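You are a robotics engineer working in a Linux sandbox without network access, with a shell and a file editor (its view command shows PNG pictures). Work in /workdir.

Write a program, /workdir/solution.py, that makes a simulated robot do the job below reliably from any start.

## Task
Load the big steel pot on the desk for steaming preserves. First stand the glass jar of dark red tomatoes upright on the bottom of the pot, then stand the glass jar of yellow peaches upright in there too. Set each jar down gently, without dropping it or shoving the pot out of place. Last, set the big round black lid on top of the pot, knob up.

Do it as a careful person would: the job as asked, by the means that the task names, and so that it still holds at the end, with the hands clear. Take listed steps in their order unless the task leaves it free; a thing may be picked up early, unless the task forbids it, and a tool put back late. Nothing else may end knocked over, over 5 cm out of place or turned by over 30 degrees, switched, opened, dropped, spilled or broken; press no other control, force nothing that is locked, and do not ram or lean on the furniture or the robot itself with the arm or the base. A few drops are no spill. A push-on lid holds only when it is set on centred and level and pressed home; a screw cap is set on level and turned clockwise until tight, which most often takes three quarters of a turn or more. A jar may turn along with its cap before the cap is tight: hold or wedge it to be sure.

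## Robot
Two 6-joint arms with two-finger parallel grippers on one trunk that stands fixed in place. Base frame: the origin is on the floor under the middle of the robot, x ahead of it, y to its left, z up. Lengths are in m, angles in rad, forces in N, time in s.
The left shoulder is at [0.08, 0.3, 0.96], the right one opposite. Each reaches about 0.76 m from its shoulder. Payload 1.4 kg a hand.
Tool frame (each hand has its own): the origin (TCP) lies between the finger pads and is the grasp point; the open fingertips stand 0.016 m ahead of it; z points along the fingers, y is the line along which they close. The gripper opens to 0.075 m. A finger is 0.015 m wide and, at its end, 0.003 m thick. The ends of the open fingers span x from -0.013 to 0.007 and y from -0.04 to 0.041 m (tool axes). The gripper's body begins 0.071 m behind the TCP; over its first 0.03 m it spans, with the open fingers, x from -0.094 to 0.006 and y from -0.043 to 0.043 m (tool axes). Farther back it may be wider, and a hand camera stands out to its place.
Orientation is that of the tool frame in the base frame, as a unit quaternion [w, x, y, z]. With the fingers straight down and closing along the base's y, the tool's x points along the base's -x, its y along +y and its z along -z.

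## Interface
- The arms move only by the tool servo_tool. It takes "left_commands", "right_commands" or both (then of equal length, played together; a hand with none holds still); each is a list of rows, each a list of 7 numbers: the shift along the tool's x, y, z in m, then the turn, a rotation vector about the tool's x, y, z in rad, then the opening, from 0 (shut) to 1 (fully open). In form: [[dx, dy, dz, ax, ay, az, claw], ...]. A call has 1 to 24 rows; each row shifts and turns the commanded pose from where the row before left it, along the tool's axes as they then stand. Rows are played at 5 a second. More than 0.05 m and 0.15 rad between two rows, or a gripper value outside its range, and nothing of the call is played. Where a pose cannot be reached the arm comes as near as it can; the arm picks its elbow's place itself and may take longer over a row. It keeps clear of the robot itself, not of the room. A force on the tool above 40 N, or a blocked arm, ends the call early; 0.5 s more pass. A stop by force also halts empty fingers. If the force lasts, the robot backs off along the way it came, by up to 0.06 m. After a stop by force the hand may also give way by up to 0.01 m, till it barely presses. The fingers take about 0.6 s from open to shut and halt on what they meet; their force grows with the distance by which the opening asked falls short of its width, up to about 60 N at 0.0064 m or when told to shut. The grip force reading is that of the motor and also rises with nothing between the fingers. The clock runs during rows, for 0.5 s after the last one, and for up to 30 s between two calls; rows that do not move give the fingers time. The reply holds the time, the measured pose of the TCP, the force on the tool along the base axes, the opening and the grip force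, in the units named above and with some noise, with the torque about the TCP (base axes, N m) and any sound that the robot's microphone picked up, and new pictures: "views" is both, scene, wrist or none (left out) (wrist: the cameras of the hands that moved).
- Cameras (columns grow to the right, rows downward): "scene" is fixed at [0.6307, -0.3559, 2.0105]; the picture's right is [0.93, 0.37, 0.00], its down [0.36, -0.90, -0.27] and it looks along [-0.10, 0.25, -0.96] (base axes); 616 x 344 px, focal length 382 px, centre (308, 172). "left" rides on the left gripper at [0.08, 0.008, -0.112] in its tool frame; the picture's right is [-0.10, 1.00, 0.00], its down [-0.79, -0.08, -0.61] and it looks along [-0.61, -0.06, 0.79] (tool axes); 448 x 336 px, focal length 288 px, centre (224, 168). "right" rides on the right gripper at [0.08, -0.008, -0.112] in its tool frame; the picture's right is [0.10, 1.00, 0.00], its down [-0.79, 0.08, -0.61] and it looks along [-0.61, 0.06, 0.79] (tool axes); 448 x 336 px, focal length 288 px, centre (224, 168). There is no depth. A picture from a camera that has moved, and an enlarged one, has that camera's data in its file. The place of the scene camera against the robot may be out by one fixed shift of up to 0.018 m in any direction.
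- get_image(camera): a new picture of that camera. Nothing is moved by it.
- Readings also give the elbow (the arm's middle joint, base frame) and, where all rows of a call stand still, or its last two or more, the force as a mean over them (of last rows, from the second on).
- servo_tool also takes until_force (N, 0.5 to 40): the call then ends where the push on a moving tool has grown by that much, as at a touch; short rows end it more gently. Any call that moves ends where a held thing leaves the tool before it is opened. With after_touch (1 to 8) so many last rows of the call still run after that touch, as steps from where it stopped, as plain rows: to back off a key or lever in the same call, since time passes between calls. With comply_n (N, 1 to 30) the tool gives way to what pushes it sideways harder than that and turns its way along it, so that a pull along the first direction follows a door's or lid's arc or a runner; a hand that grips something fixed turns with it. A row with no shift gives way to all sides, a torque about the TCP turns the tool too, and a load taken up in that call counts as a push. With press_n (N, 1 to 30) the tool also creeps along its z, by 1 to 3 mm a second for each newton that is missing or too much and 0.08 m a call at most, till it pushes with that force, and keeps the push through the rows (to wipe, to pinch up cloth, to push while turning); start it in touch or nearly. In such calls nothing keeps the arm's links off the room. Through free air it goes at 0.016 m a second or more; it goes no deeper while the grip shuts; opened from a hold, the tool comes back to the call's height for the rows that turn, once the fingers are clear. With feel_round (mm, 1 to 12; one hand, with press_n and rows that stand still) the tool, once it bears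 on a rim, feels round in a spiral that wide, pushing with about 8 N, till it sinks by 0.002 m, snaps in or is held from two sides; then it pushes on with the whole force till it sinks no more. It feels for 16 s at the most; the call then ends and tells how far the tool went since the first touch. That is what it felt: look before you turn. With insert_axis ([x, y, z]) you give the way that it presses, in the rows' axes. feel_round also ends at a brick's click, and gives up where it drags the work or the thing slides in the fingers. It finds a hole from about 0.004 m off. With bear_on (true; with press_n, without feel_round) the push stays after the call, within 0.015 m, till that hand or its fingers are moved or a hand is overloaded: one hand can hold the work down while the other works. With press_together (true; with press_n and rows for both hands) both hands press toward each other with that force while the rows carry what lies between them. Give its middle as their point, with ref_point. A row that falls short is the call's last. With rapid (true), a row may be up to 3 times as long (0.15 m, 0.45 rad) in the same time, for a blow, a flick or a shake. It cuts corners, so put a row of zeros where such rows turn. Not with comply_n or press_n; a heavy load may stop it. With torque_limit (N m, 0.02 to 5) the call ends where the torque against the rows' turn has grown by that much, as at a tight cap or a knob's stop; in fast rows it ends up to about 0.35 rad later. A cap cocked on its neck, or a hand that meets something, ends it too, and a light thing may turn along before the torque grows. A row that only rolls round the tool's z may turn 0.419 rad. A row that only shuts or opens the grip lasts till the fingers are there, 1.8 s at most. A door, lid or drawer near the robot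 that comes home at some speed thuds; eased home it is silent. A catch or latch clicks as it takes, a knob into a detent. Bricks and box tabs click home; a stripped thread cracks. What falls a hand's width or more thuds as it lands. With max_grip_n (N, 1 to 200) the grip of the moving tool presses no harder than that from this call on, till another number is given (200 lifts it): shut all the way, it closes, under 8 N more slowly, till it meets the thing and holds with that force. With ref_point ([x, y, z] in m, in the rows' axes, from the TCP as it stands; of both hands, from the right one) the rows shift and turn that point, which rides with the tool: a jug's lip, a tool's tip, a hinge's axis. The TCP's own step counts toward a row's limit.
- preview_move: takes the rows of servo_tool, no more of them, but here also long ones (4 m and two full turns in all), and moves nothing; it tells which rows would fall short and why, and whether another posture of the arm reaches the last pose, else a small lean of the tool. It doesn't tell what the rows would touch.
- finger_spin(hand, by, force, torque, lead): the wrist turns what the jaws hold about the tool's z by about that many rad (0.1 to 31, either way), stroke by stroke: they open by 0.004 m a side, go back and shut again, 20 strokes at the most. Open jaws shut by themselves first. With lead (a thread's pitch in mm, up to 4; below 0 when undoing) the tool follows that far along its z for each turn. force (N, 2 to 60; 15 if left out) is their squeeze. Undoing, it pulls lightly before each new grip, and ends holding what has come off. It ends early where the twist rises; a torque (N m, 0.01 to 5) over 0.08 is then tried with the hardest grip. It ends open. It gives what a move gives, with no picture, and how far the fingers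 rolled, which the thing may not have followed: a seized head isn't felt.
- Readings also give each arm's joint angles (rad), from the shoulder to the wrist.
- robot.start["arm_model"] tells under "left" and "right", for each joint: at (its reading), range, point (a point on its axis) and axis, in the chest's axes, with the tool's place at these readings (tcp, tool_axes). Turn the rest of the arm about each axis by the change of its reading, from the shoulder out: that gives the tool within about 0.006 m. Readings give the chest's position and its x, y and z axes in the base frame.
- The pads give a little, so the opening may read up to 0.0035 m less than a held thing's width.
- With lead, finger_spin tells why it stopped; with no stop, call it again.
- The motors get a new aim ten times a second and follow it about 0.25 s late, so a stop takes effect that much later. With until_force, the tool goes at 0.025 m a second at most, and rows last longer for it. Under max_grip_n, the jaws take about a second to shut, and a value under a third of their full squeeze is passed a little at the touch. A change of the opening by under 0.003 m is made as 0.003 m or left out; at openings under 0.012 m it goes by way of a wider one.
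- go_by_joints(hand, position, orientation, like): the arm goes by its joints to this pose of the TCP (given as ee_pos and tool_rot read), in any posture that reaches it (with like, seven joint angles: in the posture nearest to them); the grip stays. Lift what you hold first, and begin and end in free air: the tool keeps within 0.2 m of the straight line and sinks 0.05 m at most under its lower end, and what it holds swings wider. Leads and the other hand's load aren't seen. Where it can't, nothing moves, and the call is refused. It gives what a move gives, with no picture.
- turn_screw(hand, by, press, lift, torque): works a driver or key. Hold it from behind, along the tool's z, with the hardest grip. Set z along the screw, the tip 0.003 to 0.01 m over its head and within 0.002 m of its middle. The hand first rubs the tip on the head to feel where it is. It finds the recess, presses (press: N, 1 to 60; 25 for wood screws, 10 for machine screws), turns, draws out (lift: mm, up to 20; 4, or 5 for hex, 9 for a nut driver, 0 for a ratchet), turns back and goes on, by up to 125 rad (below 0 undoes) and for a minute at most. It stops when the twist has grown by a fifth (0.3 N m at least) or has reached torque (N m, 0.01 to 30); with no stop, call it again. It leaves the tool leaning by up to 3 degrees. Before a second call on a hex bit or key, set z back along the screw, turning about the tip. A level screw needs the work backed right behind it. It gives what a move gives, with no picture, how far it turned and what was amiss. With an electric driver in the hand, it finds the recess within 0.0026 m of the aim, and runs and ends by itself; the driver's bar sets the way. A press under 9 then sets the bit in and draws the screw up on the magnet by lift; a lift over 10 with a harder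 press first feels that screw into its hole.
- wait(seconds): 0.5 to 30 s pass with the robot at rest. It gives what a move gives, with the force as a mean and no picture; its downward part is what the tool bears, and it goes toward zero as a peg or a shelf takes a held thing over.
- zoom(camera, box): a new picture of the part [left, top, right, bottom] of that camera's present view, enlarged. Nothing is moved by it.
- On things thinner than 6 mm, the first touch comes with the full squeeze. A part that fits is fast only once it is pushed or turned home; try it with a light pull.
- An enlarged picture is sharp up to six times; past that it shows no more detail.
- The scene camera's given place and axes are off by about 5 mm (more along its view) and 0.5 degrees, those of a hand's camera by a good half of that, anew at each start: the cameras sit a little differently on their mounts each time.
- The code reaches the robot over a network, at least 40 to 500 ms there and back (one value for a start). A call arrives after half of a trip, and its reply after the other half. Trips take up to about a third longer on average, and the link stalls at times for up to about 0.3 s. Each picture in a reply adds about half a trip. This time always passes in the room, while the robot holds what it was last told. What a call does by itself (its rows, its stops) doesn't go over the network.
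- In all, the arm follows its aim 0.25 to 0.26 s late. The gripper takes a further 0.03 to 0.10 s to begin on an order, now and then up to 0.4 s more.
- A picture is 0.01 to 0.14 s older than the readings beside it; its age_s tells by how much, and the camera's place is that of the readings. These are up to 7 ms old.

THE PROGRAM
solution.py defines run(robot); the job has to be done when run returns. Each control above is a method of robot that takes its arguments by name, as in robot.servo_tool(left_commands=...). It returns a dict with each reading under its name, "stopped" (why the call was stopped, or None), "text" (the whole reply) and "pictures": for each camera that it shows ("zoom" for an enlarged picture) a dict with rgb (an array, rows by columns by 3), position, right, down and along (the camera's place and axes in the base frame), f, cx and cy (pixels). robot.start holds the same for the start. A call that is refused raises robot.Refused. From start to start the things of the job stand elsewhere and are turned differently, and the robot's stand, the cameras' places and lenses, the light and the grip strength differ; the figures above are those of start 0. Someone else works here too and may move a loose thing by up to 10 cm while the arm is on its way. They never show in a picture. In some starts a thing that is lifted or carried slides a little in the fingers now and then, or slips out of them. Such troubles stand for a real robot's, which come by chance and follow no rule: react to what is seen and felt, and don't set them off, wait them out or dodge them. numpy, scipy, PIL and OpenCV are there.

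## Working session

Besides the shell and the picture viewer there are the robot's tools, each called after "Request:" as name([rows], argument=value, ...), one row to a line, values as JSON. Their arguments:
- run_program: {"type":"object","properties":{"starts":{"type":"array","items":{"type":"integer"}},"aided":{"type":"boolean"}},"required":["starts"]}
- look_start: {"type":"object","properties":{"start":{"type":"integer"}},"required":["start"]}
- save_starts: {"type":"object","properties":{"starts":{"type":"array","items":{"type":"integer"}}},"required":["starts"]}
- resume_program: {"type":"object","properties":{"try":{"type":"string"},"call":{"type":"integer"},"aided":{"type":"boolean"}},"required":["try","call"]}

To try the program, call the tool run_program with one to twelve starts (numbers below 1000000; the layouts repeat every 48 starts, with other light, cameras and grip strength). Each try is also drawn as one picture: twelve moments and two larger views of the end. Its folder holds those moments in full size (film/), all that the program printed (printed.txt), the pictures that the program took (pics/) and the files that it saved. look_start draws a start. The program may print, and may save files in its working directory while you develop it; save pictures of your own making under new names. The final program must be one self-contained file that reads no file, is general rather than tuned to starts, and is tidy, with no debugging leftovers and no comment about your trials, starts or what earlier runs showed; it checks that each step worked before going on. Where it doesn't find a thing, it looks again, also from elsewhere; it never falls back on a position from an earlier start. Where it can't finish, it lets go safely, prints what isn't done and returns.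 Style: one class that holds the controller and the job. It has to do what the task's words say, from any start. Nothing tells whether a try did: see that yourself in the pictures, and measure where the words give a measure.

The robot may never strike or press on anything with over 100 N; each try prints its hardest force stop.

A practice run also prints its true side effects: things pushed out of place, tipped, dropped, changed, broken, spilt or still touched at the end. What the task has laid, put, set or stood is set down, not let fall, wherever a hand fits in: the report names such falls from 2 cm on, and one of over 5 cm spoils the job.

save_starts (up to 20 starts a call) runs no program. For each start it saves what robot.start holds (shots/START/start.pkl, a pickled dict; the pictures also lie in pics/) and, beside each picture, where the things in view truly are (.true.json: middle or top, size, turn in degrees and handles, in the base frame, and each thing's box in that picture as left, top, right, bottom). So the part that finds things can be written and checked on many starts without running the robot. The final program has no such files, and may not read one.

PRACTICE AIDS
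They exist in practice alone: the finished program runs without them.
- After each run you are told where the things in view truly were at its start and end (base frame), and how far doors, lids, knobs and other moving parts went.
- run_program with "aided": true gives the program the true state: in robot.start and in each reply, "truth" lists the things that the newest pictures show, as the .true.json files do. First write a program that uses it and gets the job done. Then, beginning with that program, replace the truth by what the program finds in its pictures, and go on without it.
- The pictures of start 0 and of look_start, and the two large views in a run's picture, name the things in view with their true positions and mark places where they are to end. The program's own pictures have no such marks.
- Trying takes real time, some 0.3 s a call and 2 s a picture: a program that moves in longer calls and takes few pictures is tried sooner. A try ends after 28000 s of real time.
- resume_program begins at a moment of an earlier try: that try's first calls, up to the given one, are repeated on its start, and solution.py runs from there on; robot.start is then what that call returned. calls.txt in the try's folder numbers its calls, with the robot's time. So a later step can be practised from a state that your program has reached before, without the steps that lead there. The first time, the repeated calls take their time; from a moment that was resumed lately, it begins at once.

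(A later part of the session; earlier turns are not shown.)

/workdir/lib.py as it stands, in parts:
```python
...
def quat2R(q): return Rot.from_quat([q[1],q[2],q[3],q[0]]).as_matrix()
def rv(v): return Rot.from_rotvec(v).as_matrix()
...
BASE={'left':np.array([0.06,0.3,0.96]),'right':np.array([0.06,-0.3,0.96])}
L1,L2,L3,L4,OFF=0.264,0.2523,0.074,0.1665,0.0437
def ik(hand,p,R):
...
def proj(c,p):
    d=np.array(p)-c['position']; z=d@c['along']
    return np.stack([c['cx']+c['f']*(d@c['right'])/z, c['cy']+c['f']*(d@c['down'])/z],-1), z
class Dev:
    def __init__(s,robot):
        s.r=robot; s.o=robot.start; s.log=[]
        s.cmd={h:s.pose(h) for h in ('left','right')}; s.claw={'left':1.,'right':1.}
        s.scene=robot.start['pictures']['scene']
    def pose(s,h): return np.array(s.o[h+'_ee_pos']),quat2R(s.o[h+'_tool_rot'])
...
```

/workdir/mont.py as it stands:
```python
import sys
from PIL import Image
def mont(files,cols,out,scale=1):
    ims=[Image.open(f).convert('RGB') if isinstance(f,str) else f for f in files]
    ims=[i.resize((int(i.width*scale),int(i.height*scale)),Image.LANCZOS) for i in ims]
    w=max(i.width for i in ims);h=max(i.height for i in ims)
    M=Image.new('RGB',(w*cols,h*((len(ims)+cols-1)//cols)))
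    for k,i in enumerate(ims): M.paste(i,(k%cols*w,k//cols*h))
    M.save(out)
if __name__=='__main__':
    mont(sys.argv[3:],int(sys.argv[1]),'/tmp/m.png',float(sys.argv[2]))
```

```bash
cd /workdir; head -24 runs/005_start2/printed.txt; ls runs/005_start2 runs/005_start2/pics; python3 mont.py 2 1.4 runs/005_start2/pics/*zoom*.png; cp /tmp/m.png /tmp/m1.png;  python3 mont.py 3 1.2 $(ls runs/005_start2/pics/*right.png | tail -6)
```

```text
(array([-0.87992187,  0.45765487,  1.63318598,  1.03408593, -0.01123528,
       -0.8760155 ]), np.float64(0.3961231752192336)) [-0.88, 0.459, 0.0, 1.632, 1.035, 1.581, -0.876]
t1.2 right cmd [ 0.259  -0.5963  0.8866] err mm [0.1 0.  0. ] deg [-0.    0.    0.11] F [0.0, -0.7, 0.0] w 0.0749 0.0 q [-0.88, 0.459, 0.0, 1.632, 1.035, 1.581, -0.876]
t2.6 right cmd [ 0.259  -0.5963  0.8866] err mm [0.1 0.  0. ] deg [-0.    0.    0.11] F [0.7, -0.1, -1.0] w 0.0749 0.1 q [-0.88, 0.459, 0.0, 1.632, 1.035, 1.581, -0.876]
t4.0 right cmd [ 0.259  -0.5963  0.8866] err mm [0.1 0.  0. ] deg [-0.    0.    0.11] F [0.2, -1.1, -0.6] w 0.0749 0.1 q [-0.88, 0.459, 0.0, 1.632, 1.035, 1.581, -0.876]
t6.0 right cmd [ 0.259  -0.5963  1.0366] err mm [  0.1   1.1 -21.4] deg [-0.23 -0.34  0.  ] F [-3.3, 5.0, -2.8] w 0.0749 0.0 q [-0.878, 0.435, 0.0, 1.154, 1.531, 1.581, -0.874]
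t7.6 right cmd [ 0.259  -0.5963  1.0366] err mm [  0.2   1.1 -21.3] deg [-0.23 -0.34  0.  ] F [-0.1, 1.8, -1.1] w 0.0749 0.1 q [-0.878, 0.435, 0.0, 1.154, 1.531, 1.581, -0.873]
t9.0 right cmd [ 0.259  -0.5963  1.0366] err mm [  0.2   1.  -21.3] deg [-0.23 -0.34  0.  ] F [-0.4, 2.8, -0.9] w 0.0749 0.1 q [-0.878, 0.435, 0.0, 1.152, 1.531, 1.581, -0.873]
t10.3 right cmd [ 0.259  -0.5963  1.0366] err mm [  0.2   1.  -21.3] deg [-0.23 -0.34  0.  ] F [-0.6, 1.7, -1.1] w 0.0749 0.0 q [-0.878, 0.435, 0.0, 1.152, 1.531, 1.581, -0.873]
t14.9 right cmd [ 0.6  -0.4   1.15] err mm [ -3.   -0.9 -15.1] deg [-0.62 -0.53  0.14] F [-0.4, -1.1, 2.0] w 0.0749 0.0 q [-0.175, 0.143, 0.0, 1.84, -0.412, 1.592, -0.068]
(array([-0.17355262,  0.14186302,  1.84076402, -0.41283186, -0.02208807,
       -0.06817619]), np.float64(0.359703197161035))
t20.2 right cmd [ 0.6  -0.4   1.15] err mm [ -1.    2.4 -14.9] deg [-0.81 -0.67  0.16] F [-0.3, 0.7, 1.5] w 0.0749 0.0 q [-0.286, 0.192, 0.0, 1.95, -0.572, 1.48, 1.501]
(array([-0.28616937,  0.19108529,  1.95070082, -0.5749459 ,  0.09085472,
        1.50017888]), np.float64(0.3388231390799417))
t25.6 right cmd [ 0.6  -0.4   1.15] err mm [  0.1  -0.5 -30. ] deg [0.47 0.59 0.26] F [-0.1, -1.4, -1.4] w 0.0 43.0 q [-0.173, 0.164, 0.0, 1.854, -0.426, 1.59, -0.052]
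t28.0 right cmd [ 0.6   -0.398  1.15 ] err mm [  0.2  -0.3 -29.5] deg [0.31 0.52 0.28] F [1.1, -1.3, -1.7] w 0.0749 0.0 q [-0.169, 0.162, 0.0, 1.854, -0.424, 1.595, -0.056]
t29.2 right cmd [ 0.6   -0.396  1.15 ] err mm [  0.1  -0.6 -29. ] deg [0.3  0.44 0.27] F [2.5, -1.1, -1.2] w 0.0749 0.1 q [-0.164, 0.162, 0.0, 1.854, -0.424, 1.599, -0.056]
t30.4 right cmd [ 0.6   -0.394  1.15 ] err mm [  0.7  -1.1 -29.2] deg [0.3  0.44 0.27] F [0.9, -0.7, -2.0] w 0.0749 0.1 q [-0.161, 0.162, 0.0, 1.852, -0.424, 1.604, -0.056]
t31.5 right cmd [ 0.6   -0.392  1.15 ] err mm [  1.   -0.8 -28.7] deg [0.3  0.44 0.43] F [0.8, -0.6, -1.8] w 0.0749 0.1 q [-0.155, 0.162, 0.0, 1.852, -0.424, 1.607, -0.056]
t32.8 right cmd [ 0.6  -0.39  1.15] err mm [  1.3  -0.7 -28.7] deg [0.3  0.44 0.27] F [1.5, -1.0, -1.2] w 0.0749 0.1 q [-0.148, 0.161, 0.0, 1.852, -0.424, 1.614, -0.056]
t34.1 right cmd [ 0.6   -0.388  1.15 ] err mm [  1.   -0.8 -26.8] deg [0.28 0.28 0.44] F [2.5, -1.2, -1.3] w 0.0749 0.1 q [-0.143, 0.159, 0.0, 1.852, -0.424, 1.62, -0.056]
t35.3 right cmd [ 0.6   -0.386  1.15 ] err mm [  1.   -0.5 -26.8] deg [0.28 0.28 0.27] F [5.7, -0.8, 0.8] w 0.0749 0.1 q [-0.138, 0.157, 0.0, 1.852, -0.424, 1.625, -0.056]
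t36.6 right cmd [ 0.6   -0.384  1.15 ] err mm [  1.5  -0.8 -26.5] deg [0.28 0.28 0.27] F [1.6, -1.1, 0.9] w 0.0749 0.0 q [-0.133, 0.157, 0.0, 1.852, -0.424, 1.63, -0.056]
runs/005_start2:
calls.txt
film
film.png
log.pkl
pics
printed.txt
solution.py

runs/005_start2/pics:
000_left.json
000_left.png
000_right.json
000_right.png
000_scene.json
000_scene.png
011_zoom.json
011_zoom.png
014_zoom.json
014_zoom.png
017_zoom.json
017_zoom.png
039_right.json
039_right.png
041_right.json
041_right.png
043_right.json
043_right.png
046_right.json
046_right.png
048_right.json
048_right.png
051_right.json
051_right.png
```

View /tmp/m1.png

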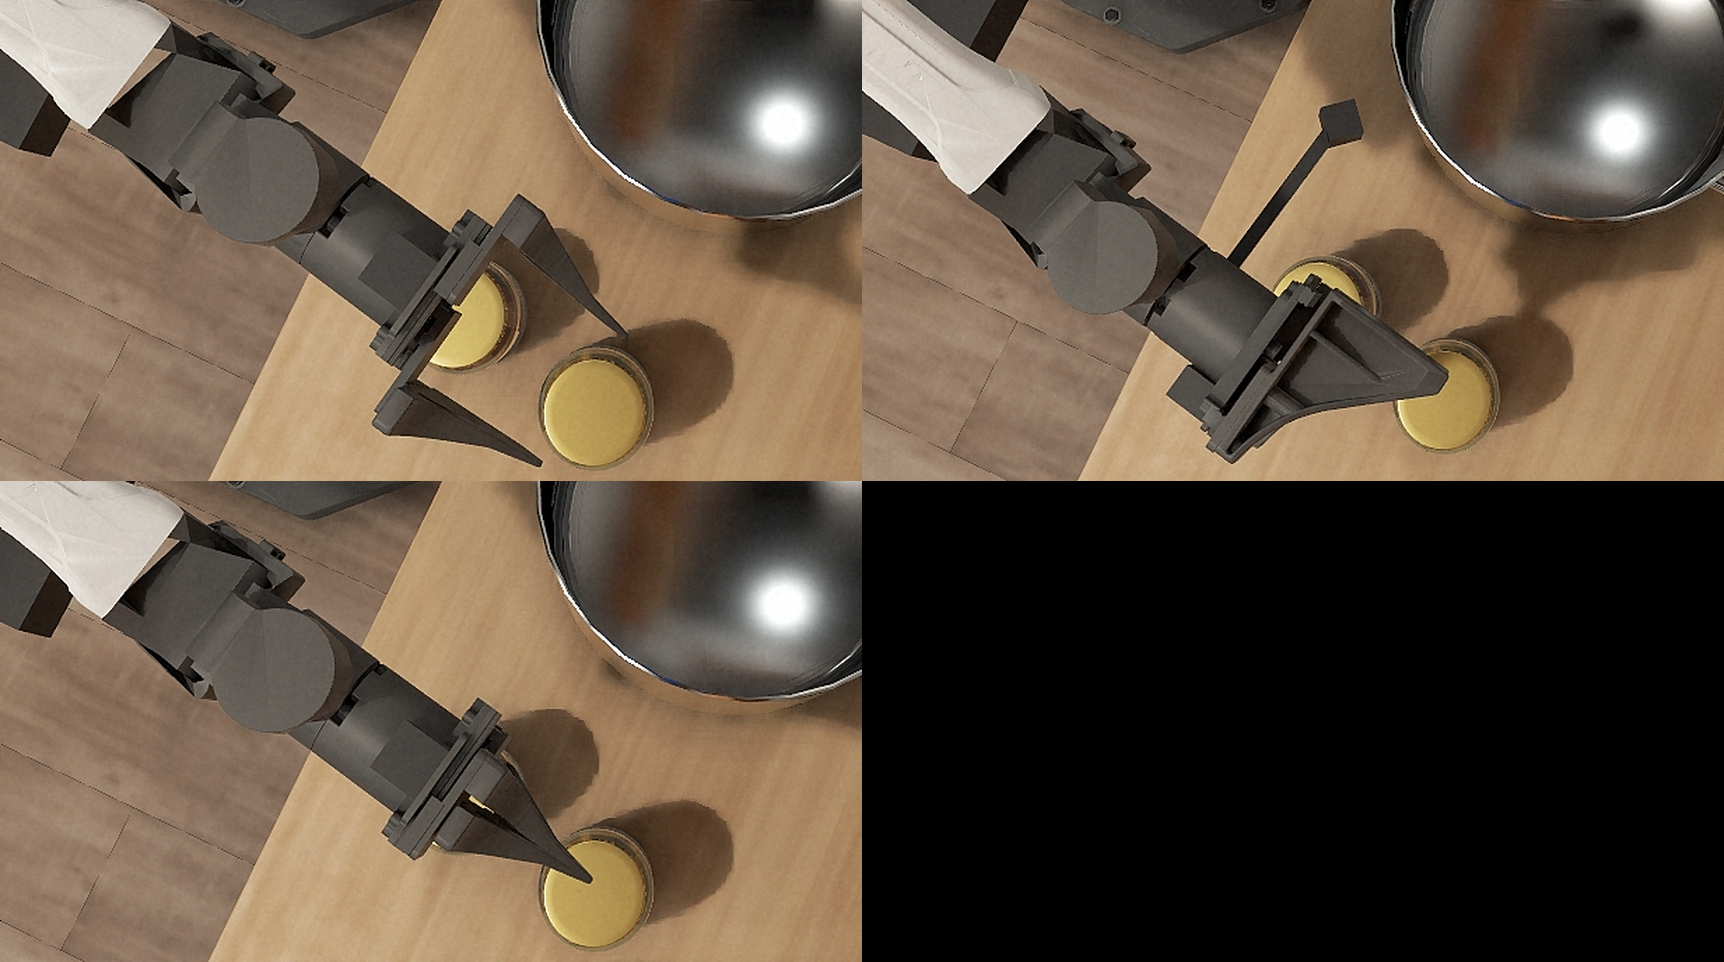

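View /tmp/m.png

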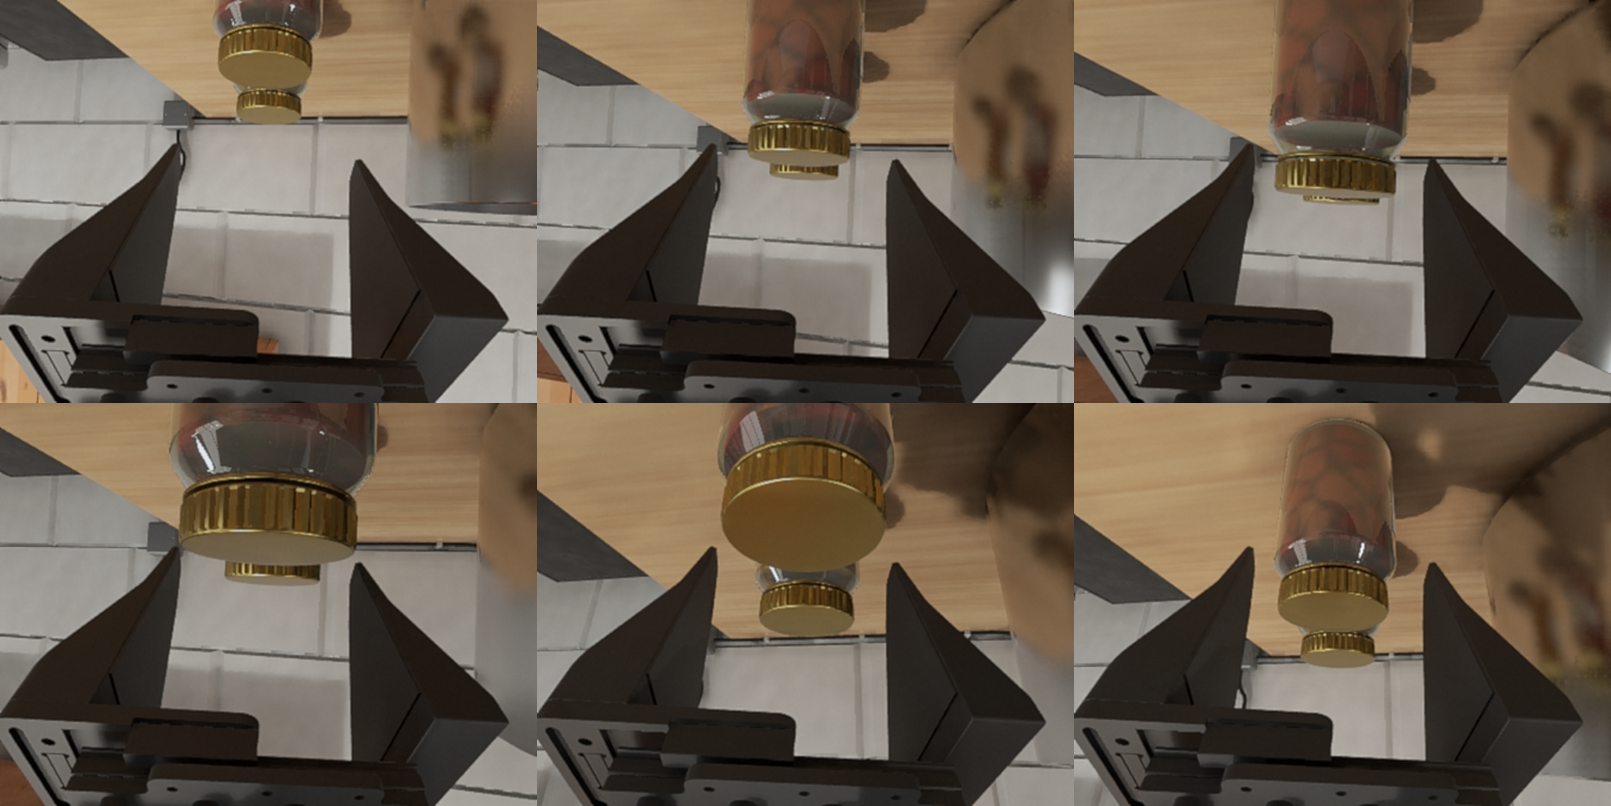

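```bash
cd /workdir; cat > /tmp/a.py <<'E'
import sys; sys.path.insert(0,'/workdir')
from lib import *
import cv2
L=pickle.load(open('runs/005_start2/log.pkl','rb'))
out=[]
for (t,o),ax in zip(L[:2],(1,0)):
    c=o['pictures']['zoom']; p=np.array(o['right_ee_pos']); R=quat2R(o['right_tool_rot'])
    s=4000
    zz,xx=np.meshgrid(np.arange(-0.27,0.04,1/s),np.arange(-0.13,0.13,1/s))
    P=p+zz[...,None]*R[:,2]+xx[...,None]*R[:,ax]+(-0.044*R[:,0] if ax==1 else 0)
    uv,_=proj(c,P)
    im=cv2.remap(c['rgb'],uv[...,0].astype('f4'),uv[...,1].astype('f4'),cv2.INTER_CUBIC)
    im=(255*(im/255.)**0.6).astype('u1')
    for z in np.arange(-0.26,0.04,0.02):
        u=int((z+0.27)*s); cv2.line(im,(u,0),(u,2000),(0,255,0),1); cv2.putText(im,'%d'%round(z*1000),(u,20),0,0.6,(255,0,0),2)
    for x in np.arange(-0.12,0.13,0.02):
        v=int((x+0.13)*s); cv2.line(im,(0,v),(2000,v),(0,255,0),1); cv2.putText(im,'%d'%round(x*1000),(0,v),0,0.6,(255,0,0),2)
    out.append(im)
cv2.imwrite('/tmp/m.png',cv2.resize(np.hstack(out)[...,::-1],None,fx=0.75,fy=0.75,interpolation=cv2.INTER_AREA))
E
python3 /tmp/a.py
```

```text
Traceback (most recent call last):
  File "/tmp/a.py", line 7, in <module>
    c=o['pictures']['zoom']; p=np.array(o['right_ee_pos']); R=quat2R(o['right_tool_rot'])
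                                        ~^^^^^^^^^^^^^^^^
KeyError: 'right_ee_pos'
```

View /tmp/m.png

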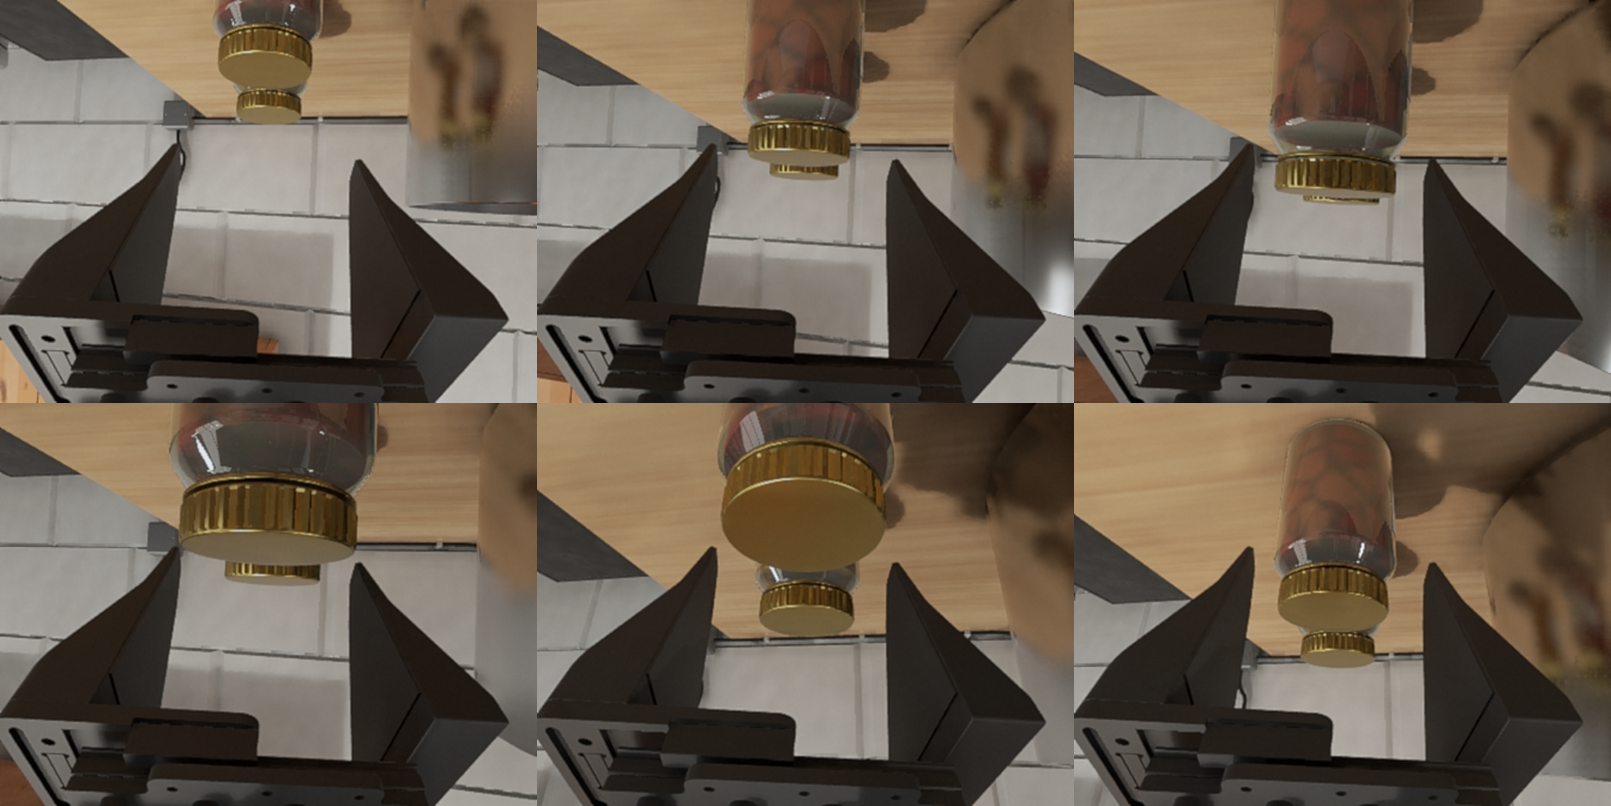

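```bash
cd /workdir; python3 - <<'E'
import re
s=open('/tmp/a.py').read()
s=s.replace("out=[]","""out=[]
print(L[3][1].keys())
c=L[0][1]['pictures']['zoom']
P=np.array([0.60,-0.40,1.15]); v=P-c['position']; v/=np.linalg.norm(v)
z=np.array([1.,-0.2,0]); z-=v*(z@v); z/=np.linalg.norm(z)
R0=np.stack([v,np.cross(z,v),z],1)
PP=[(P+[-.003,-.0009,-.0151],rv(np.radians([-.62,-.53,.14]))@R0),(P+[-.001,.0024,-.0149],rv(np.radians([-.81,-.67,.16]))@R0@rv([0,0,np.pi/2]))]""")
s=s.replace("p=np.array(o['right_ee_pos']); R=quat2R(o['right_tool_rot'])","p,R=PP[1-ax]")
open('/tmp/a.py','w').write(s)
E
python3 /tmp/a.py
```

```text
dict_keys(['stopped', 'text', 'taken', 'truth', 'pictures'])
```

View /tmp/m.png

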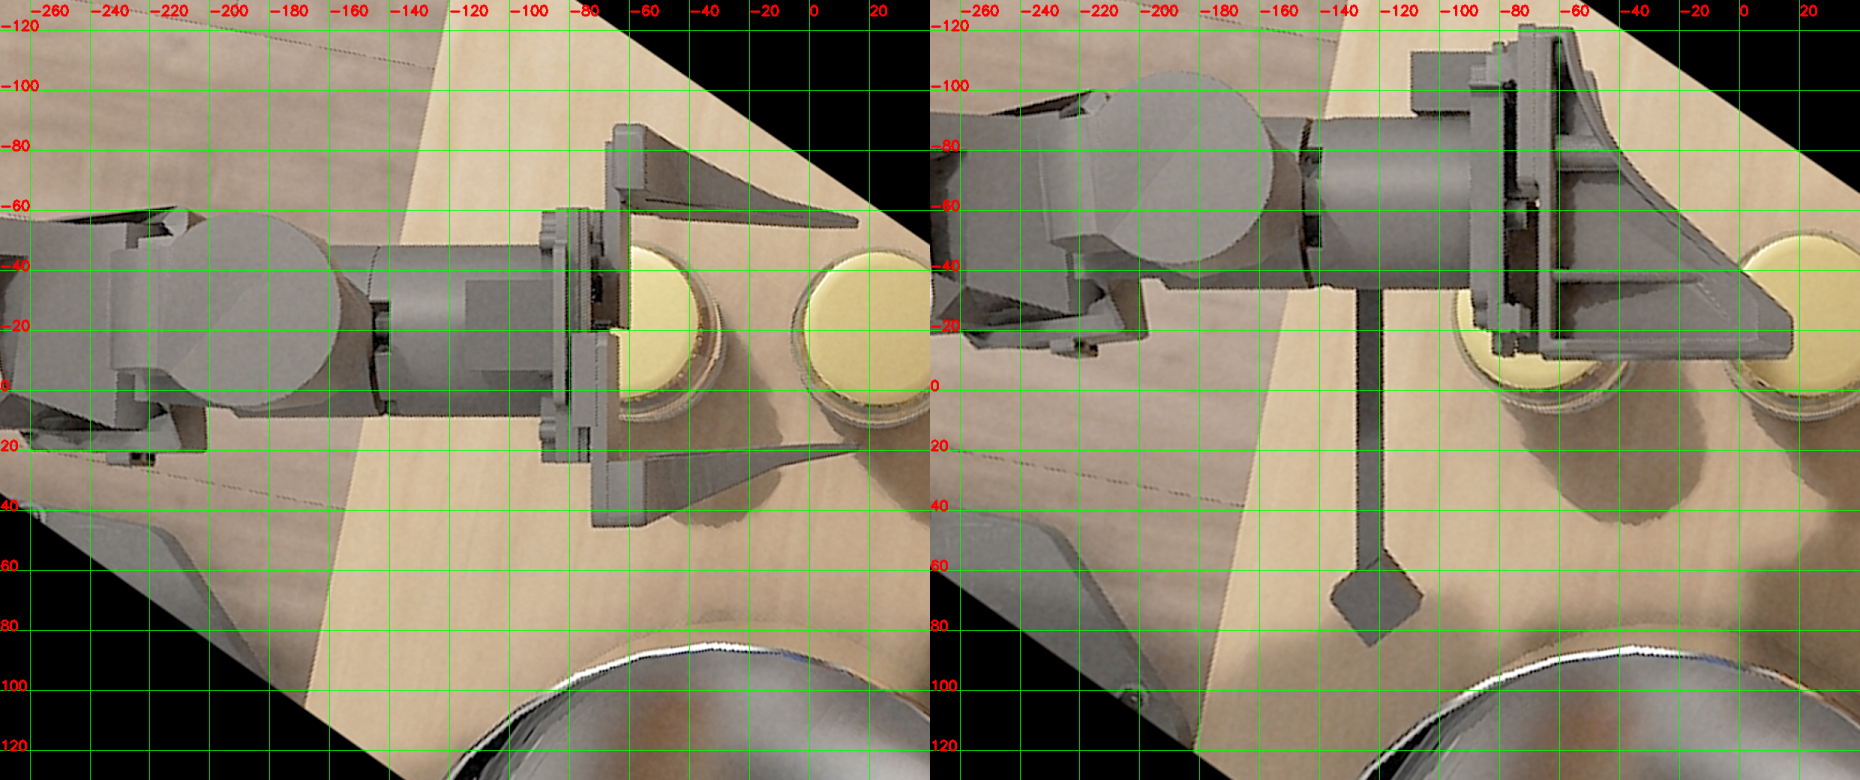

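Request:
save_starts(starts=[72,120,168,216,264,68,116,164,60,61,62,63,64,65,66,67,69,70,71,76])

```text
shots/72: start.pkl, pics/000_scene.true.json, pics/000_right.true.json, pics/000_left.true.json
shots/120: start.pkl, pics/000_scene.true.json, pics/000_right.true.json, pics/000_left.true.json
shots/168: start.pkl, pics/000_scene.true.json, pics/000_right.true.json, pics/000_left.true.json
shots/216: start.pkl, pics/000_scene.true.json, pics/000_right.true.json, pics/000_left.true.json
shots/264: start.pkl, pics/000_scene.true.json, pics/000_right.true.json, pics/000_left.true.json
shots/68: start.pkl, pics/000_scene.true.json, pics/000_right.true.json, pics/000_left.true.json
shots/116: start.pkl, pics/000_scene.true.json, pics/000_right.true.json, pics/000_left.true.json
shots/164: start.pkl, pics/000_scene.true.json, pics/000_right.true.json, pics/000_left.true.json
shots/60: start.pkl, pics/000_scene.true.json, pics/000_right.true.json, pics/000_left.true.json
shots/61: start.pkl, pics/000_scene.true.json, pics/000_right.true.json, pics/000_left.true.json
shots/62: start.pkl, pics/000_scene.true.json, pics/000_right.true.json, pics/000_left.true.json
shots/63: start.pkl, pics/000_scene.true.json, pics/000_right.true.json, pics/000_left.true.json
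shots/64: start.pkl, pics/000_scene.true.json, pics/000_right.true.json, pics/000_left.true.json
shots/65: start.pkl, pics/000_scene.true.json, pics/000_right.true.json, pics/000_left.true.json
shots/66: start.pkl, pics/000_scene.true.json, pics/000_right.true.json, pics/000_left.true.json
shots/67: start.pkl, pics/000_scene.true.json, pics/000_right.true.json, pics/000_left.true.json
shots/69: start.pkl, pics/000_scene.true.json, pics/000_right.true.json, pics/000_left.true.json
shots/70: start.pkl, pics/000_scene.true.json, pics/000_right.true.json, pics/000_left.true.json
shots/71: start.pkl, pics/000_scene.true.json, pics/000_right.true.json, pics/000_left.true.json
shots/76: start.pkl, pics/000_scene.true.json, pics/000_right.true.json, pics/000_left.true.json
```

Request:
save_starts(starts=[73,74,75,77,78,79,80,81,82,83,84,85,86,87,88,89,90,91,92,93])

```text
shots/73: start.pkl, pics/000_scene.true.json, pics/000_right.true.json, pics/000_left.true.json
shots/74: start.pkl, pics/000_scene.true.json, pics/000_right.true.json, pics/000_left.true.json
shots/75: start.pkl, pics/000_scene.true.json, pics/000_right.true.json, pics/000_left.true.json
shots/77: start.pkl, pics/000_scene.true.json, pics/000_right.true.json, pics/000_left.true.json
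shots/78: start.pkl, pics/000_scene.true.json, pics/000_right.true.json, pics/000_left.true.json
shots/79: start.pkl, pics/000_scene.true.json, pics/000_right.true.json, pics/000_left.true.json
shots/80: start.pkl, pics/000_scene.true.json, pics/000_right.true.json, pics/000_left.true.json
shots/81: start.pkl, pics/000_scene.true.json, pics/000_right.true.json, pics/000_left.true.json
shots/82: start.pkl, pics/000_scene.true.json, pics/000_right.true.json, pics/000_left.true.json
shots/83: start.pkl, pics/000_scene.true.json, pics/000_right.true.json, pics/000_left.true.json
shots/84: start.pkl, pics/000_scene.true.json, pics/000_right.true.json, pics/000_left.true.json
shots/85: start.pkl, pics/000_scene.true.json, pics/000_right.true.json, pics/000_left.true.json
shots/86: start.pkl, pics/000_scene.true.json, pics/000_right.true.json, pics/000_left.true.json
shots/87: start.pkl, pics/000_scene.true.json, pics/000_right.true.json, pics/000_left.true.json
shots/88: start.pkl, pics/000_scene.true.json, pics/000_right.true.json, pics/000_left.true.json
shots/89: start.pkl, pics/000_scene.true.json, pics/000_right.true.json, pics/000_left.true.json
shots/90: start.pkl, pics/000_scene.true.json, pics/000_right.true.json, pics/000_left.true.json
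shots/91: start.pkl, pics/000_scene.true.json, pics/000_right.true.json, pics/000_left.true.json
shots/92: start.pkl, pics/000_scene.true.json, pics/000_right.true.json, pics/000_left.true.json
shots/93: start.pkl, pics/000_scene.true.json, pics/000_right.true.json, pics/000_left.true.json
```

```bash
cd /workdir; cat > /tmp/a.py <<'E'
import pickle,json,os,numpy as np
for s in sorted(int(x) for x in os.listdir('shots')):
    d=pickle.load(open(f'shots/{s}/start.pkl','rb')); c=d['pictures']['scene']
    if c['along'][2]>-0.9 or c['position'][2]>2.1 or s%48 in(20,24): print(s,s%48,c['position'],c['along'],c['f'],c['rgb'].shape,d['right_ee_pos'])
E
python3 /tmp/a.py
```

```text
20 20 [ 0.5949 -0.116   2.3012] [-0.0655  0.0596 -0.9961] 472.6 (344, 616, 3) [0.3969, -0.3001, 0.8845]
24 24 [-0.5553 -0.9566  1.5027] [ 0.741   0.5588 -0.3724] 472.6 (344, 616, 3) [0.3787, -0.4095, 0.8855]
68 20 [ 0.4363 -0.2912  1.9188] [ 0.0197  0.2048 -0.9786] 334.4 (344, 616, 3) [0.3969, -0.3, 0.8843]
72 24 [ 0.629  -0.3628  2.0178] [-0.1138  0.2156 -0.9698] 303.8 (344, 616, 3) [0.3787, -0.4095, 0.8858]
116 20 [ 0.6232 -0.3742  1.8837] [-0.1978  0.3112 -0.9295] 348.9 (344, 616, 3) [0.397, -0.3001, 0.8841]
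120 24 [ 0.6116 -0.361   2.0212] [-0.0976  0.2107 -0.9727] 299.5 (344, 616, 3) [0.3797, -0.4071, 0.886]
164 20 [ 0.559  -0.1867  2.0089] [-0.1287  0.1306 -0.9831] 376.0 (344, 616, 3) [0.2562, -0.5921, 0.8866]
168 24 [ 0.328  -0.4884  1.9868] [ 0.1268  0.2875 -0.9494] 341.4 (344, 616, 3) [0.3798, -0.407, 0.886]
216 24 [ 0.4658 -0.5246  1.9806] [-0.0014  0.3161 -0.9487] 301.7 (344, 616, 3) [0.3788, -0.4093, 0.8857]
264 24 [ 0.5137 -0.4486  2.007 ] [-0.0161  0.2638 -0.9644] 295.0 (344, 616, 3) [0.3794, -0.407, 0.8854]
```

```bash
cd /workdir; cat > feas.py <<'E'
from lib import *
import json
from scipy.optimize import differential_evolution
def gripRs(az,t):
    az,t=np.broadcast_arrays(az,t)
    a=np.stack([np.cos(az),np.sin(az),0*az],-1); u=np.array([0,0,1.])
    z=a*np.sin(t)[...,None]-u*np.cos(t)[...,None]; x=-a*np.cos(t)[...,None]-u*np.sin(t)[...,None]
    return np.stack([x,np.cross(z,x),z],-1)
S=[(0.087,-0.009,-0.121,0.019)]+[(x,-0.009,-0.123,0.008) for x in(0.0,0.02,0.04,0.06)]+[(-0.044,0,z,0.031) for z in(-0.1,-0.125,-0.15,-0.175)]+[(x,y,-0.064,0.011) for x in(0,-0.05,-0.095) for y in(-0.057,0.057)]+[(x,y,-0.082,0.011) for x in(0,-0.09) for y in(-0.034,0.034)]
S=np.array(S)
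def hand_spheres(h,p,R):
    q,d=ik(h,p,R)
    P=p[...,None,:]+np.einsum('...ij,kj->...ki',R,S[:,:3])
    az=q[...,0]; pitch=q[...,1]+q[...,2]+q[...,3]
    a=np.stack([np.cos(az),np.sin(az),0*az],-1);u=np.array([0,0,1.])
    l=a*np.sin(pitch)[...,None]+u*np.cos(pitch)[...,None]; n=a*np.cos(pitch)[...,None]-u*np.sin(pitch)[...,None]
    w6=p-L4*R[...,2]-OFF*R[...,0]; w5=w6-L3*l
    el=BASE[h]+0.02*a+L1*(a*np.sin(q[...,1])[...,None]+u*np.cos(q[...,1])[...,None])
    E=np.stack([w6-0.06*n,w6-0.037*l,w5,w5*0.8+el*0.2,w5*0.6+el*0.4,w5*0.4+el*0.6],-2)
    return np.concatenate([P,E],-2),np.r_[S[:,3],0.035,0.042,0.042,0.04,0.04,0.04],q,d
def potclear(P,r,c):
    rho=np.hypot(P[...,0]-c[0],P[...,1]-c[1])
    return (np.hypot(rho-0.144,np.maximum(P[...,2]-0.975,0))-0.002-r).min(-1)
def lay(s):
    t=json.load(open(f'shots/{s}/pics/000_scene.true.json'))['things']
    g=lambda n:[np.array(x['centre']) for x in t if x['name']==n]
    return g('steel stock pot')[0],g('preserving jar'),g('stock pot lid')[0]
def margin(c,dx,dy,az,t,reach=0.508):
    a0=np.arctan2(c[1]+0.3,c[0]-0.06)
    p=np.stack([c[0]+dx*np.cos(a0)-dy*np.sin(a0),c[1]+dx*np.sin(a0)+dy*np.cos(a0),0*dx+0.881],-1)
    R=gripRs(a0+az,t)
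    P,r,q,d=hand_spheres('right',p,R)
    cl=np.minimum(potclear(P,r,c),0.142-0.041-np.hypot(dx,dy))
    lim=np.minimum(np.minimum(1.48-abs(q[...,3]),1.48-abs(q[...,4])),2.0-abs(q[...,5]))
    return np.minimum(np.minimum(cl,(reach-d)*5+0.02),lim+0.02),d
if __name__=='__main__':
  for rc in(0.44,0.48,0.52,0.56,0.58,0.6,0.62,0.63,0.64,0.66):
    c=np.array([0.06+rc,-0.3])
    for sg in(1,-1):
        f=lambda x:-margin(c,x[0],x[0]*0+0.052,x[1],x[2])[0]
        o=differential_evolution(f,[(-0.1,0.1),(-2.5,2.5),(0,1.3) if sg>0 else(-1.3,0)],vectorized=True,updating='deferred',popsize=100,seed=0,polish=False,maxiter=200)
        print(rc,sg,'cl %.3f dx %.3f az %.0f tilt %.0f'%(-o.fun,o.x[0],*np.degrees(o.x[1:])),'d %.3f'%margin(c,o.x[:1],np.array([0.052]),o.x[1:2],o.x[2:])[1][0])
  print(np.sort([np.hypot(*(lay(s)[0][:2]-[0.06,-0.3])) for s in range(48)]).round(3))
  print(np.sort([np.hypot(*(j[:2]-[0.06,-0.3])) for s in range(48) for j in lay(s)[1]]).round(3))
  for s in range(48):
    c,j,l=lay(s); n=np.linalg.norm
    print(s,'L-lid %.3f L-pot %.3f R-lid %.3f R-pot %.3f lid-pot %.3f jar-pot %.3f %.3f jj %.3f'%(n(l[:2]-[.06,.3]),n(c[:2]-[.06,.3]),n(l[:2]-[.06,-.3]),n(c[:2]-[.06,-.3]),n(l[:2]-c[:2]),n(j[0][:2]-c[:2]),n(j[1][:2]-c[:2]),n(j[0]-j[1])))
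E
python3 feas.py
```

```text
0.44 1 cl 0.038 dx 0.036 az 56 tilt 63 d 0.352
0.44 -1 cl 0.049 dx 0.006 az -97 tilt -19 d 0.438
0.48 1 cl 0.038 dx 0.036 az 55 tilt 62 d 0.387
0.48 -1 cl 0.049 dx 0.005 az -96 tilt -19 d 0.476
0.52 1 cl 0.038 dx 0.036 az 54 tilt 62 d 0.425
0.52 -1 cl 0.048 dx 0.011 az -105 tilt -20 d 0.502
0.56 1 cl 0.038 dx 0.036 az 53 tilt 61 d 0.461
0.56 -1 cl 0.043 dx 0.018 az -117 tilt -32 d 0.503
0.58 1 cl 0.038 dx 0.036 az 54 tilt 62 d 0.482
0.58 -1 cl 0.031 dx 0.006 az -117 tilt -34 d 0.506
0.6 1 cl 0.038 dx 0.036 az 54 tilt 62 d 0.501
0.6 -1 cl 0.018 dx -0.007 az -118 tilt -35 d 0.508
0.62 1 cl 0.037 dx 0.037 az 44 tilt 59 d 0.504
0.62 -1 cl -0.001 dx -0.088 az -104 tilt -17 d 0.506
0.63 1 cl 0.036 dx 0.039 az 35 tilt 58 d 0.505
0.63 -1 cl 0.001 dx -0.086 az 113 tilt -35 d 0.512
0.64 1 cl 0.031 dx 0.042 az 25 tilt 57 d 0.506
0.64 -1 cl 0.000 dx -0.086 az 116 tilt -33 d 0.512
0.66 1 cl 0.019 dx 0.030 az 24 tilt 58 d 0.508
0.66 -1 cl -0.002 dx -0.089 az 122 tilt -30 d 0.512
[0.441 0.448 0.462 0.468 0.477 0.479 0.484 0.487 0.489 0.498 0.505 0.506
 0.507 0.512 0.517 0.519 0.527 0.532 0.532 0.535 0.537 0.546 0.549 0.549
 0.555 0.557 0.561 0.568 0.569 0.57  0.571 0.571 0.572 0.574 0.575 0.578
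 0.585 0.586 0.588 0.59  0.59  0.604 0.609 0.61  0.619 0.62  0.632 0.64 ]
[0.375 0.378 0.379 0.379 0.384 0.387 0.395 0.403 0.404 0.404 0.404 0.405
 0.413 0.413 0.415 0.416 0.42  0.422 0.424 0.427 0.428 0.429 0.434 0.435
 0.435 0.436 0.436 0.44  0.442 0.455 0.457 0.459 0.464 0.467 0.467 0.47
 0.477 0.484 0.496 0.501 0.503 0.504 0.505 0.505 0.509 0.511 0.512 0.514
 0.516 0.519 0.521 0.524 0.526 0.528 0.531 0.539 0.54  0.54  0.544 0.546
 0.546 0.547 0.55  0.551 0.556 0.558 0.559 0.56  0.565 0.565 0.568 0.568
 0.57  0.572 0.574 0.575 0.576 0.576 0.581 0.586 0.595 0.596 0.605 0.61
 0.615 0.621 0.622 0.624 0.63  0.632 0.633 0.639 0.64  0.643 0.658 0.663]
0 L-lid 0.539 L-pot 0.672 R-lid 0.822 R-pot 0.619 lid-pot 0.378 jar-pot 0.409 0.246 jj 0.165
1 L-lid 0.495 L-pot 0.639 R-lid 0.785 R-pot 0.568 lid-pot 0.381 jar-pot 0.432 0.263 jj 0.192
2 L-lid 0.537 L-pot 0.702 R-lid 0.787 R-pot 0.571 lid-pot 0.414 jar-pot 0.289 0.289 jj 0.116
3 L-lid 0.590 L-pot 0.732 R-lid 0.812 R-pot 0.632 lid-pot 0.372 jar-pot 0.411 0.362 jj 0.168
4 L-lid 0.471 L-pot 0.652 R-lid 0.731 R-pot 0.519 lid-pot 0.392 jar-pot 0.255 0.260 jj 0.123
5 L-lid 0.536 L-pot 0.741 R-lid 0.772 R-pot 0.588 lid-pot 0.430 jar-pot 0.371 0.245 jj 0.168
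6 L-lid 0.503 L-pot 0.659 R-lid 0.760 R-pot 0.489 lid-pot 0.434 jar-pot 0.392 0.289 jj 0.184
7 L-lid 0.488 L-pot 0.805 R-lid 0.701 R-pot 0.620 lid-pot 0.451 jar-pot 0.315 0.277 jj 0.144
8 L-lid 0.471 L-pot 0.602 R-lid 0.743 R-pot 0.506 lid-pot 0.365 jar-pot 0.287 0.392 jj 0.160
9 L-lid 0.573 L-pot 0.757 R-lid 0.796 R-pot 0.640 lid-pot 0.394 jar-pot 0.417 0.354 jj 0.134
10 L-lid 0.568 L-pot 0.700 R-lid 0.820 R-pot 0.572 lid-pot 0.426 jar-pot 0.380 0.341 jj 0.205
11 L-lid 0.448 L-pot 0.615 R-lid 0.731 R-pot 0.477 lid-pot 0.403 jar-pot 0.282 0.376 jj 0.151
12 L-lid 0.539 L-pot 0.746 R-lid 0.731 R-pot 0.570 lid-pot 0.397 jar-pot 0.339 0.393 jj 0.208
13 L-lid 0.482 L-pot 0.656 R-lid 0.704 R-pot 0.512 lid-pot 0.359 jar-pot 0.303 0.420 jj 0.181
14 L-lid 0.466 L-pot 0.619 R-lid 0.763 R-pot 0.555 lid-pot 0.369 jar-pot 0.345 0.292 jj 0.136
15 L-lid 0.483 L-pot 0.752 R-lid 0.675 R-pot 0.571 lid-pot 0.396 jar-pot 0.310 0.313 jj 0.145
16 L-lid 0.504 L-pot 0.776 R-lid 0.682 R-pot 0.549 lid-pot 0.430 jar-pot 0.278 0.276 jj 0.179
17 L-lid 0.494 L-pot 0.634 R-lid 0.737 R-pot 0.487 lid-pot 0.389 jar-pot 0.334 0.261 jj 0.155
18 L-lid 0.515 L-pot 0.749 R-lid 0.785 R-pot 0.578 lid-pot 0.485 jar-pot 0.350 0.257 jj 0.195
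19 L-lid 0.500 L-pot 0.592 R-lid 0.768 R-pot 0.441 lid-pot 0.423 jar-pot 0.327 0.266 jj 0.144
20 L-lid 0.447 L-pot 0.689 R-lid 0.707 R-pot 0.586 lid-pot 0.376 jar-pot 0.379 0.270 jj 0.186
21 L-lid 0.560 L-pot 0.763 R-lid 0.766 R-pot 0.574 lid-pot 0.438 jar-pot 0.389 0.272 jj 0.203
22 L-lid 0.594 L-pot 0.694 R-lid 0.833 R-pot 0.590 lid-pot 0.397 jar-pot 0.305 0.310 jj 0.170
23 L-lid 0.579 L-pot 0.714 R-lid 0.748 R-pot 0.527 lid-pot 0.383 jar-pot 0.254 0.313 jj 0.129
24 L-lid 0.488 L-pot 0.655 R-lid 0.721 R-pot 0.479 lid-pot 0.401 jar-pot 0.336 0.431 jj 0.183
25 L-lid 0.553 L-pot 0.658 R-lid 0.824 R-pot 0.569 lid-pot 0.403 jar-pot 0.340 0.285 jj 0.145
26 L-lid 0.487 L-pot 0.625 R-lid 0.763 R-pot 0.462 lid-pot 0.438 jar-pot 0.333 0.238 jj 0.118
27 L-lid 0.490 L-pot 0.721 R-lid 0.739 R-pot 0.609 lid-pot 0.391 jar-pot 0.314 0.402 jj 0.242
28 L-lid 0.517 L-pot 0.696 R-lid 0.771 R-pot 0.537 lid-pot 0.436 jar-pot 0.364 0.295 jj 0.199
29 L-lid 0.487 L-pot 0.655 R-lid 0.711 R-pot 0.507 lid-pot 0.367 jar-pot 0.257 0.404 jj 0.150
30 L-lid 0.435 L-pot 0.657 R-lid 0.685 R-pot 0.505 lid-pot 0.383 jar-pot 0.381 0.249 jj 0.146
31 L-lid 0.440 L-pot 0.682 R-lid 0.696 R-pot 0.484 lid-pot 0.435 jar-pot 0.370 0.306 jj 0.175
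32 L-lid 0.580 L-pot 0.707 R-lid 0.742 R-pot 0.468 lid-pot 0.425 jar-pot 0.323 0.225 jj 0.186
33 L-lid 0.551 L-pot 0.632 R-lid 0.812 R-pot 0.561 lid-pot 0.369 jar-pot 0.319 0.445 jj 0.135
34 L-lid 0.536 L-pot 0.712 R-lid 0.754 R-pot 0.575 lid-pot 0.383 jar-pot 0.293 0.274 jj 0.197
35 L-lid 0.504 L-pot 0.669 R-lid 0.735 R-pot 0.498 lid-pot 0.405 jar-pot 0.389 0.352 jj 0.132
36 L-lid 0.538 L-pot 0.703 R-lid 0.752 R-pot 0.557 lid-pot 0.383 jar-pot 0.272 0.299 jj 0.172
37 L-lid 0.529 L-pot 0.674 R-lid 0.772 R-pot 0.546 lid-pot 0.393 jar-pot 0.327 0.355 jj 0.141
38 L-lid 0.570 L-pot 0.652 R-lid 0.790 R-pot 0.448 lid-pot 0.456 jar-pot 0.341 0.274 jj 0.168
39 L-lid 0.450 L-pot 0.629 R-lid 0.780 R-pot 0.604 lid-pot 0.374 jar-pot 0.396 0.289 jj 0.188
40 L-lid 0.446 L-pot 0.680 R-lid 0.769 R-pot 0.585 lid-pot 0.440 jar-pot 0.338 0.341 jj 0.138
41 L-lid 0.505 L-pot 0.673 R-lid 0.755 R-pot 0.532 lid-pot 0.403 jar-pot 0.404 0.320 jj 0.161
42 L-lid 0.446 L-pot 0.684 R-lid 0.705 R-pot 0.535 lid-pot 0.405 jar-pot 0.254 0.280 jj 0.146
43 L-lid 0.463 L-pot 0.597 R-lid 0.781 R-pot 0.517 lid-pot 0.405 jar-pot 0.365 0.413 jj 0.181
44 L-lid 0.558 L-pot 0.764 R-lid 0.775 R-pot 0.610 lid-pot 0.419 jar-pot 0.263 0.296 jj 0.127
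45 L-lid 0.507 L-pot 0.684 R-lid 0.712 R-pot 0.532 lid-pot 0.362 jar-pot 0.296 0.277 jj 0.138
46 L-lid 0.522 L-pot 0.694 R-lid 0.783 R-pot 0.549 lid-pot 0.434 jar-pot 0.412 0.247 jj 0.204
47 L-lid 0.447 L-pot 0.724 R-lid 0.713 R-pot 0.590 lid-pot 0.422 jar-pot 0.330 0.318 jj 0.109
```

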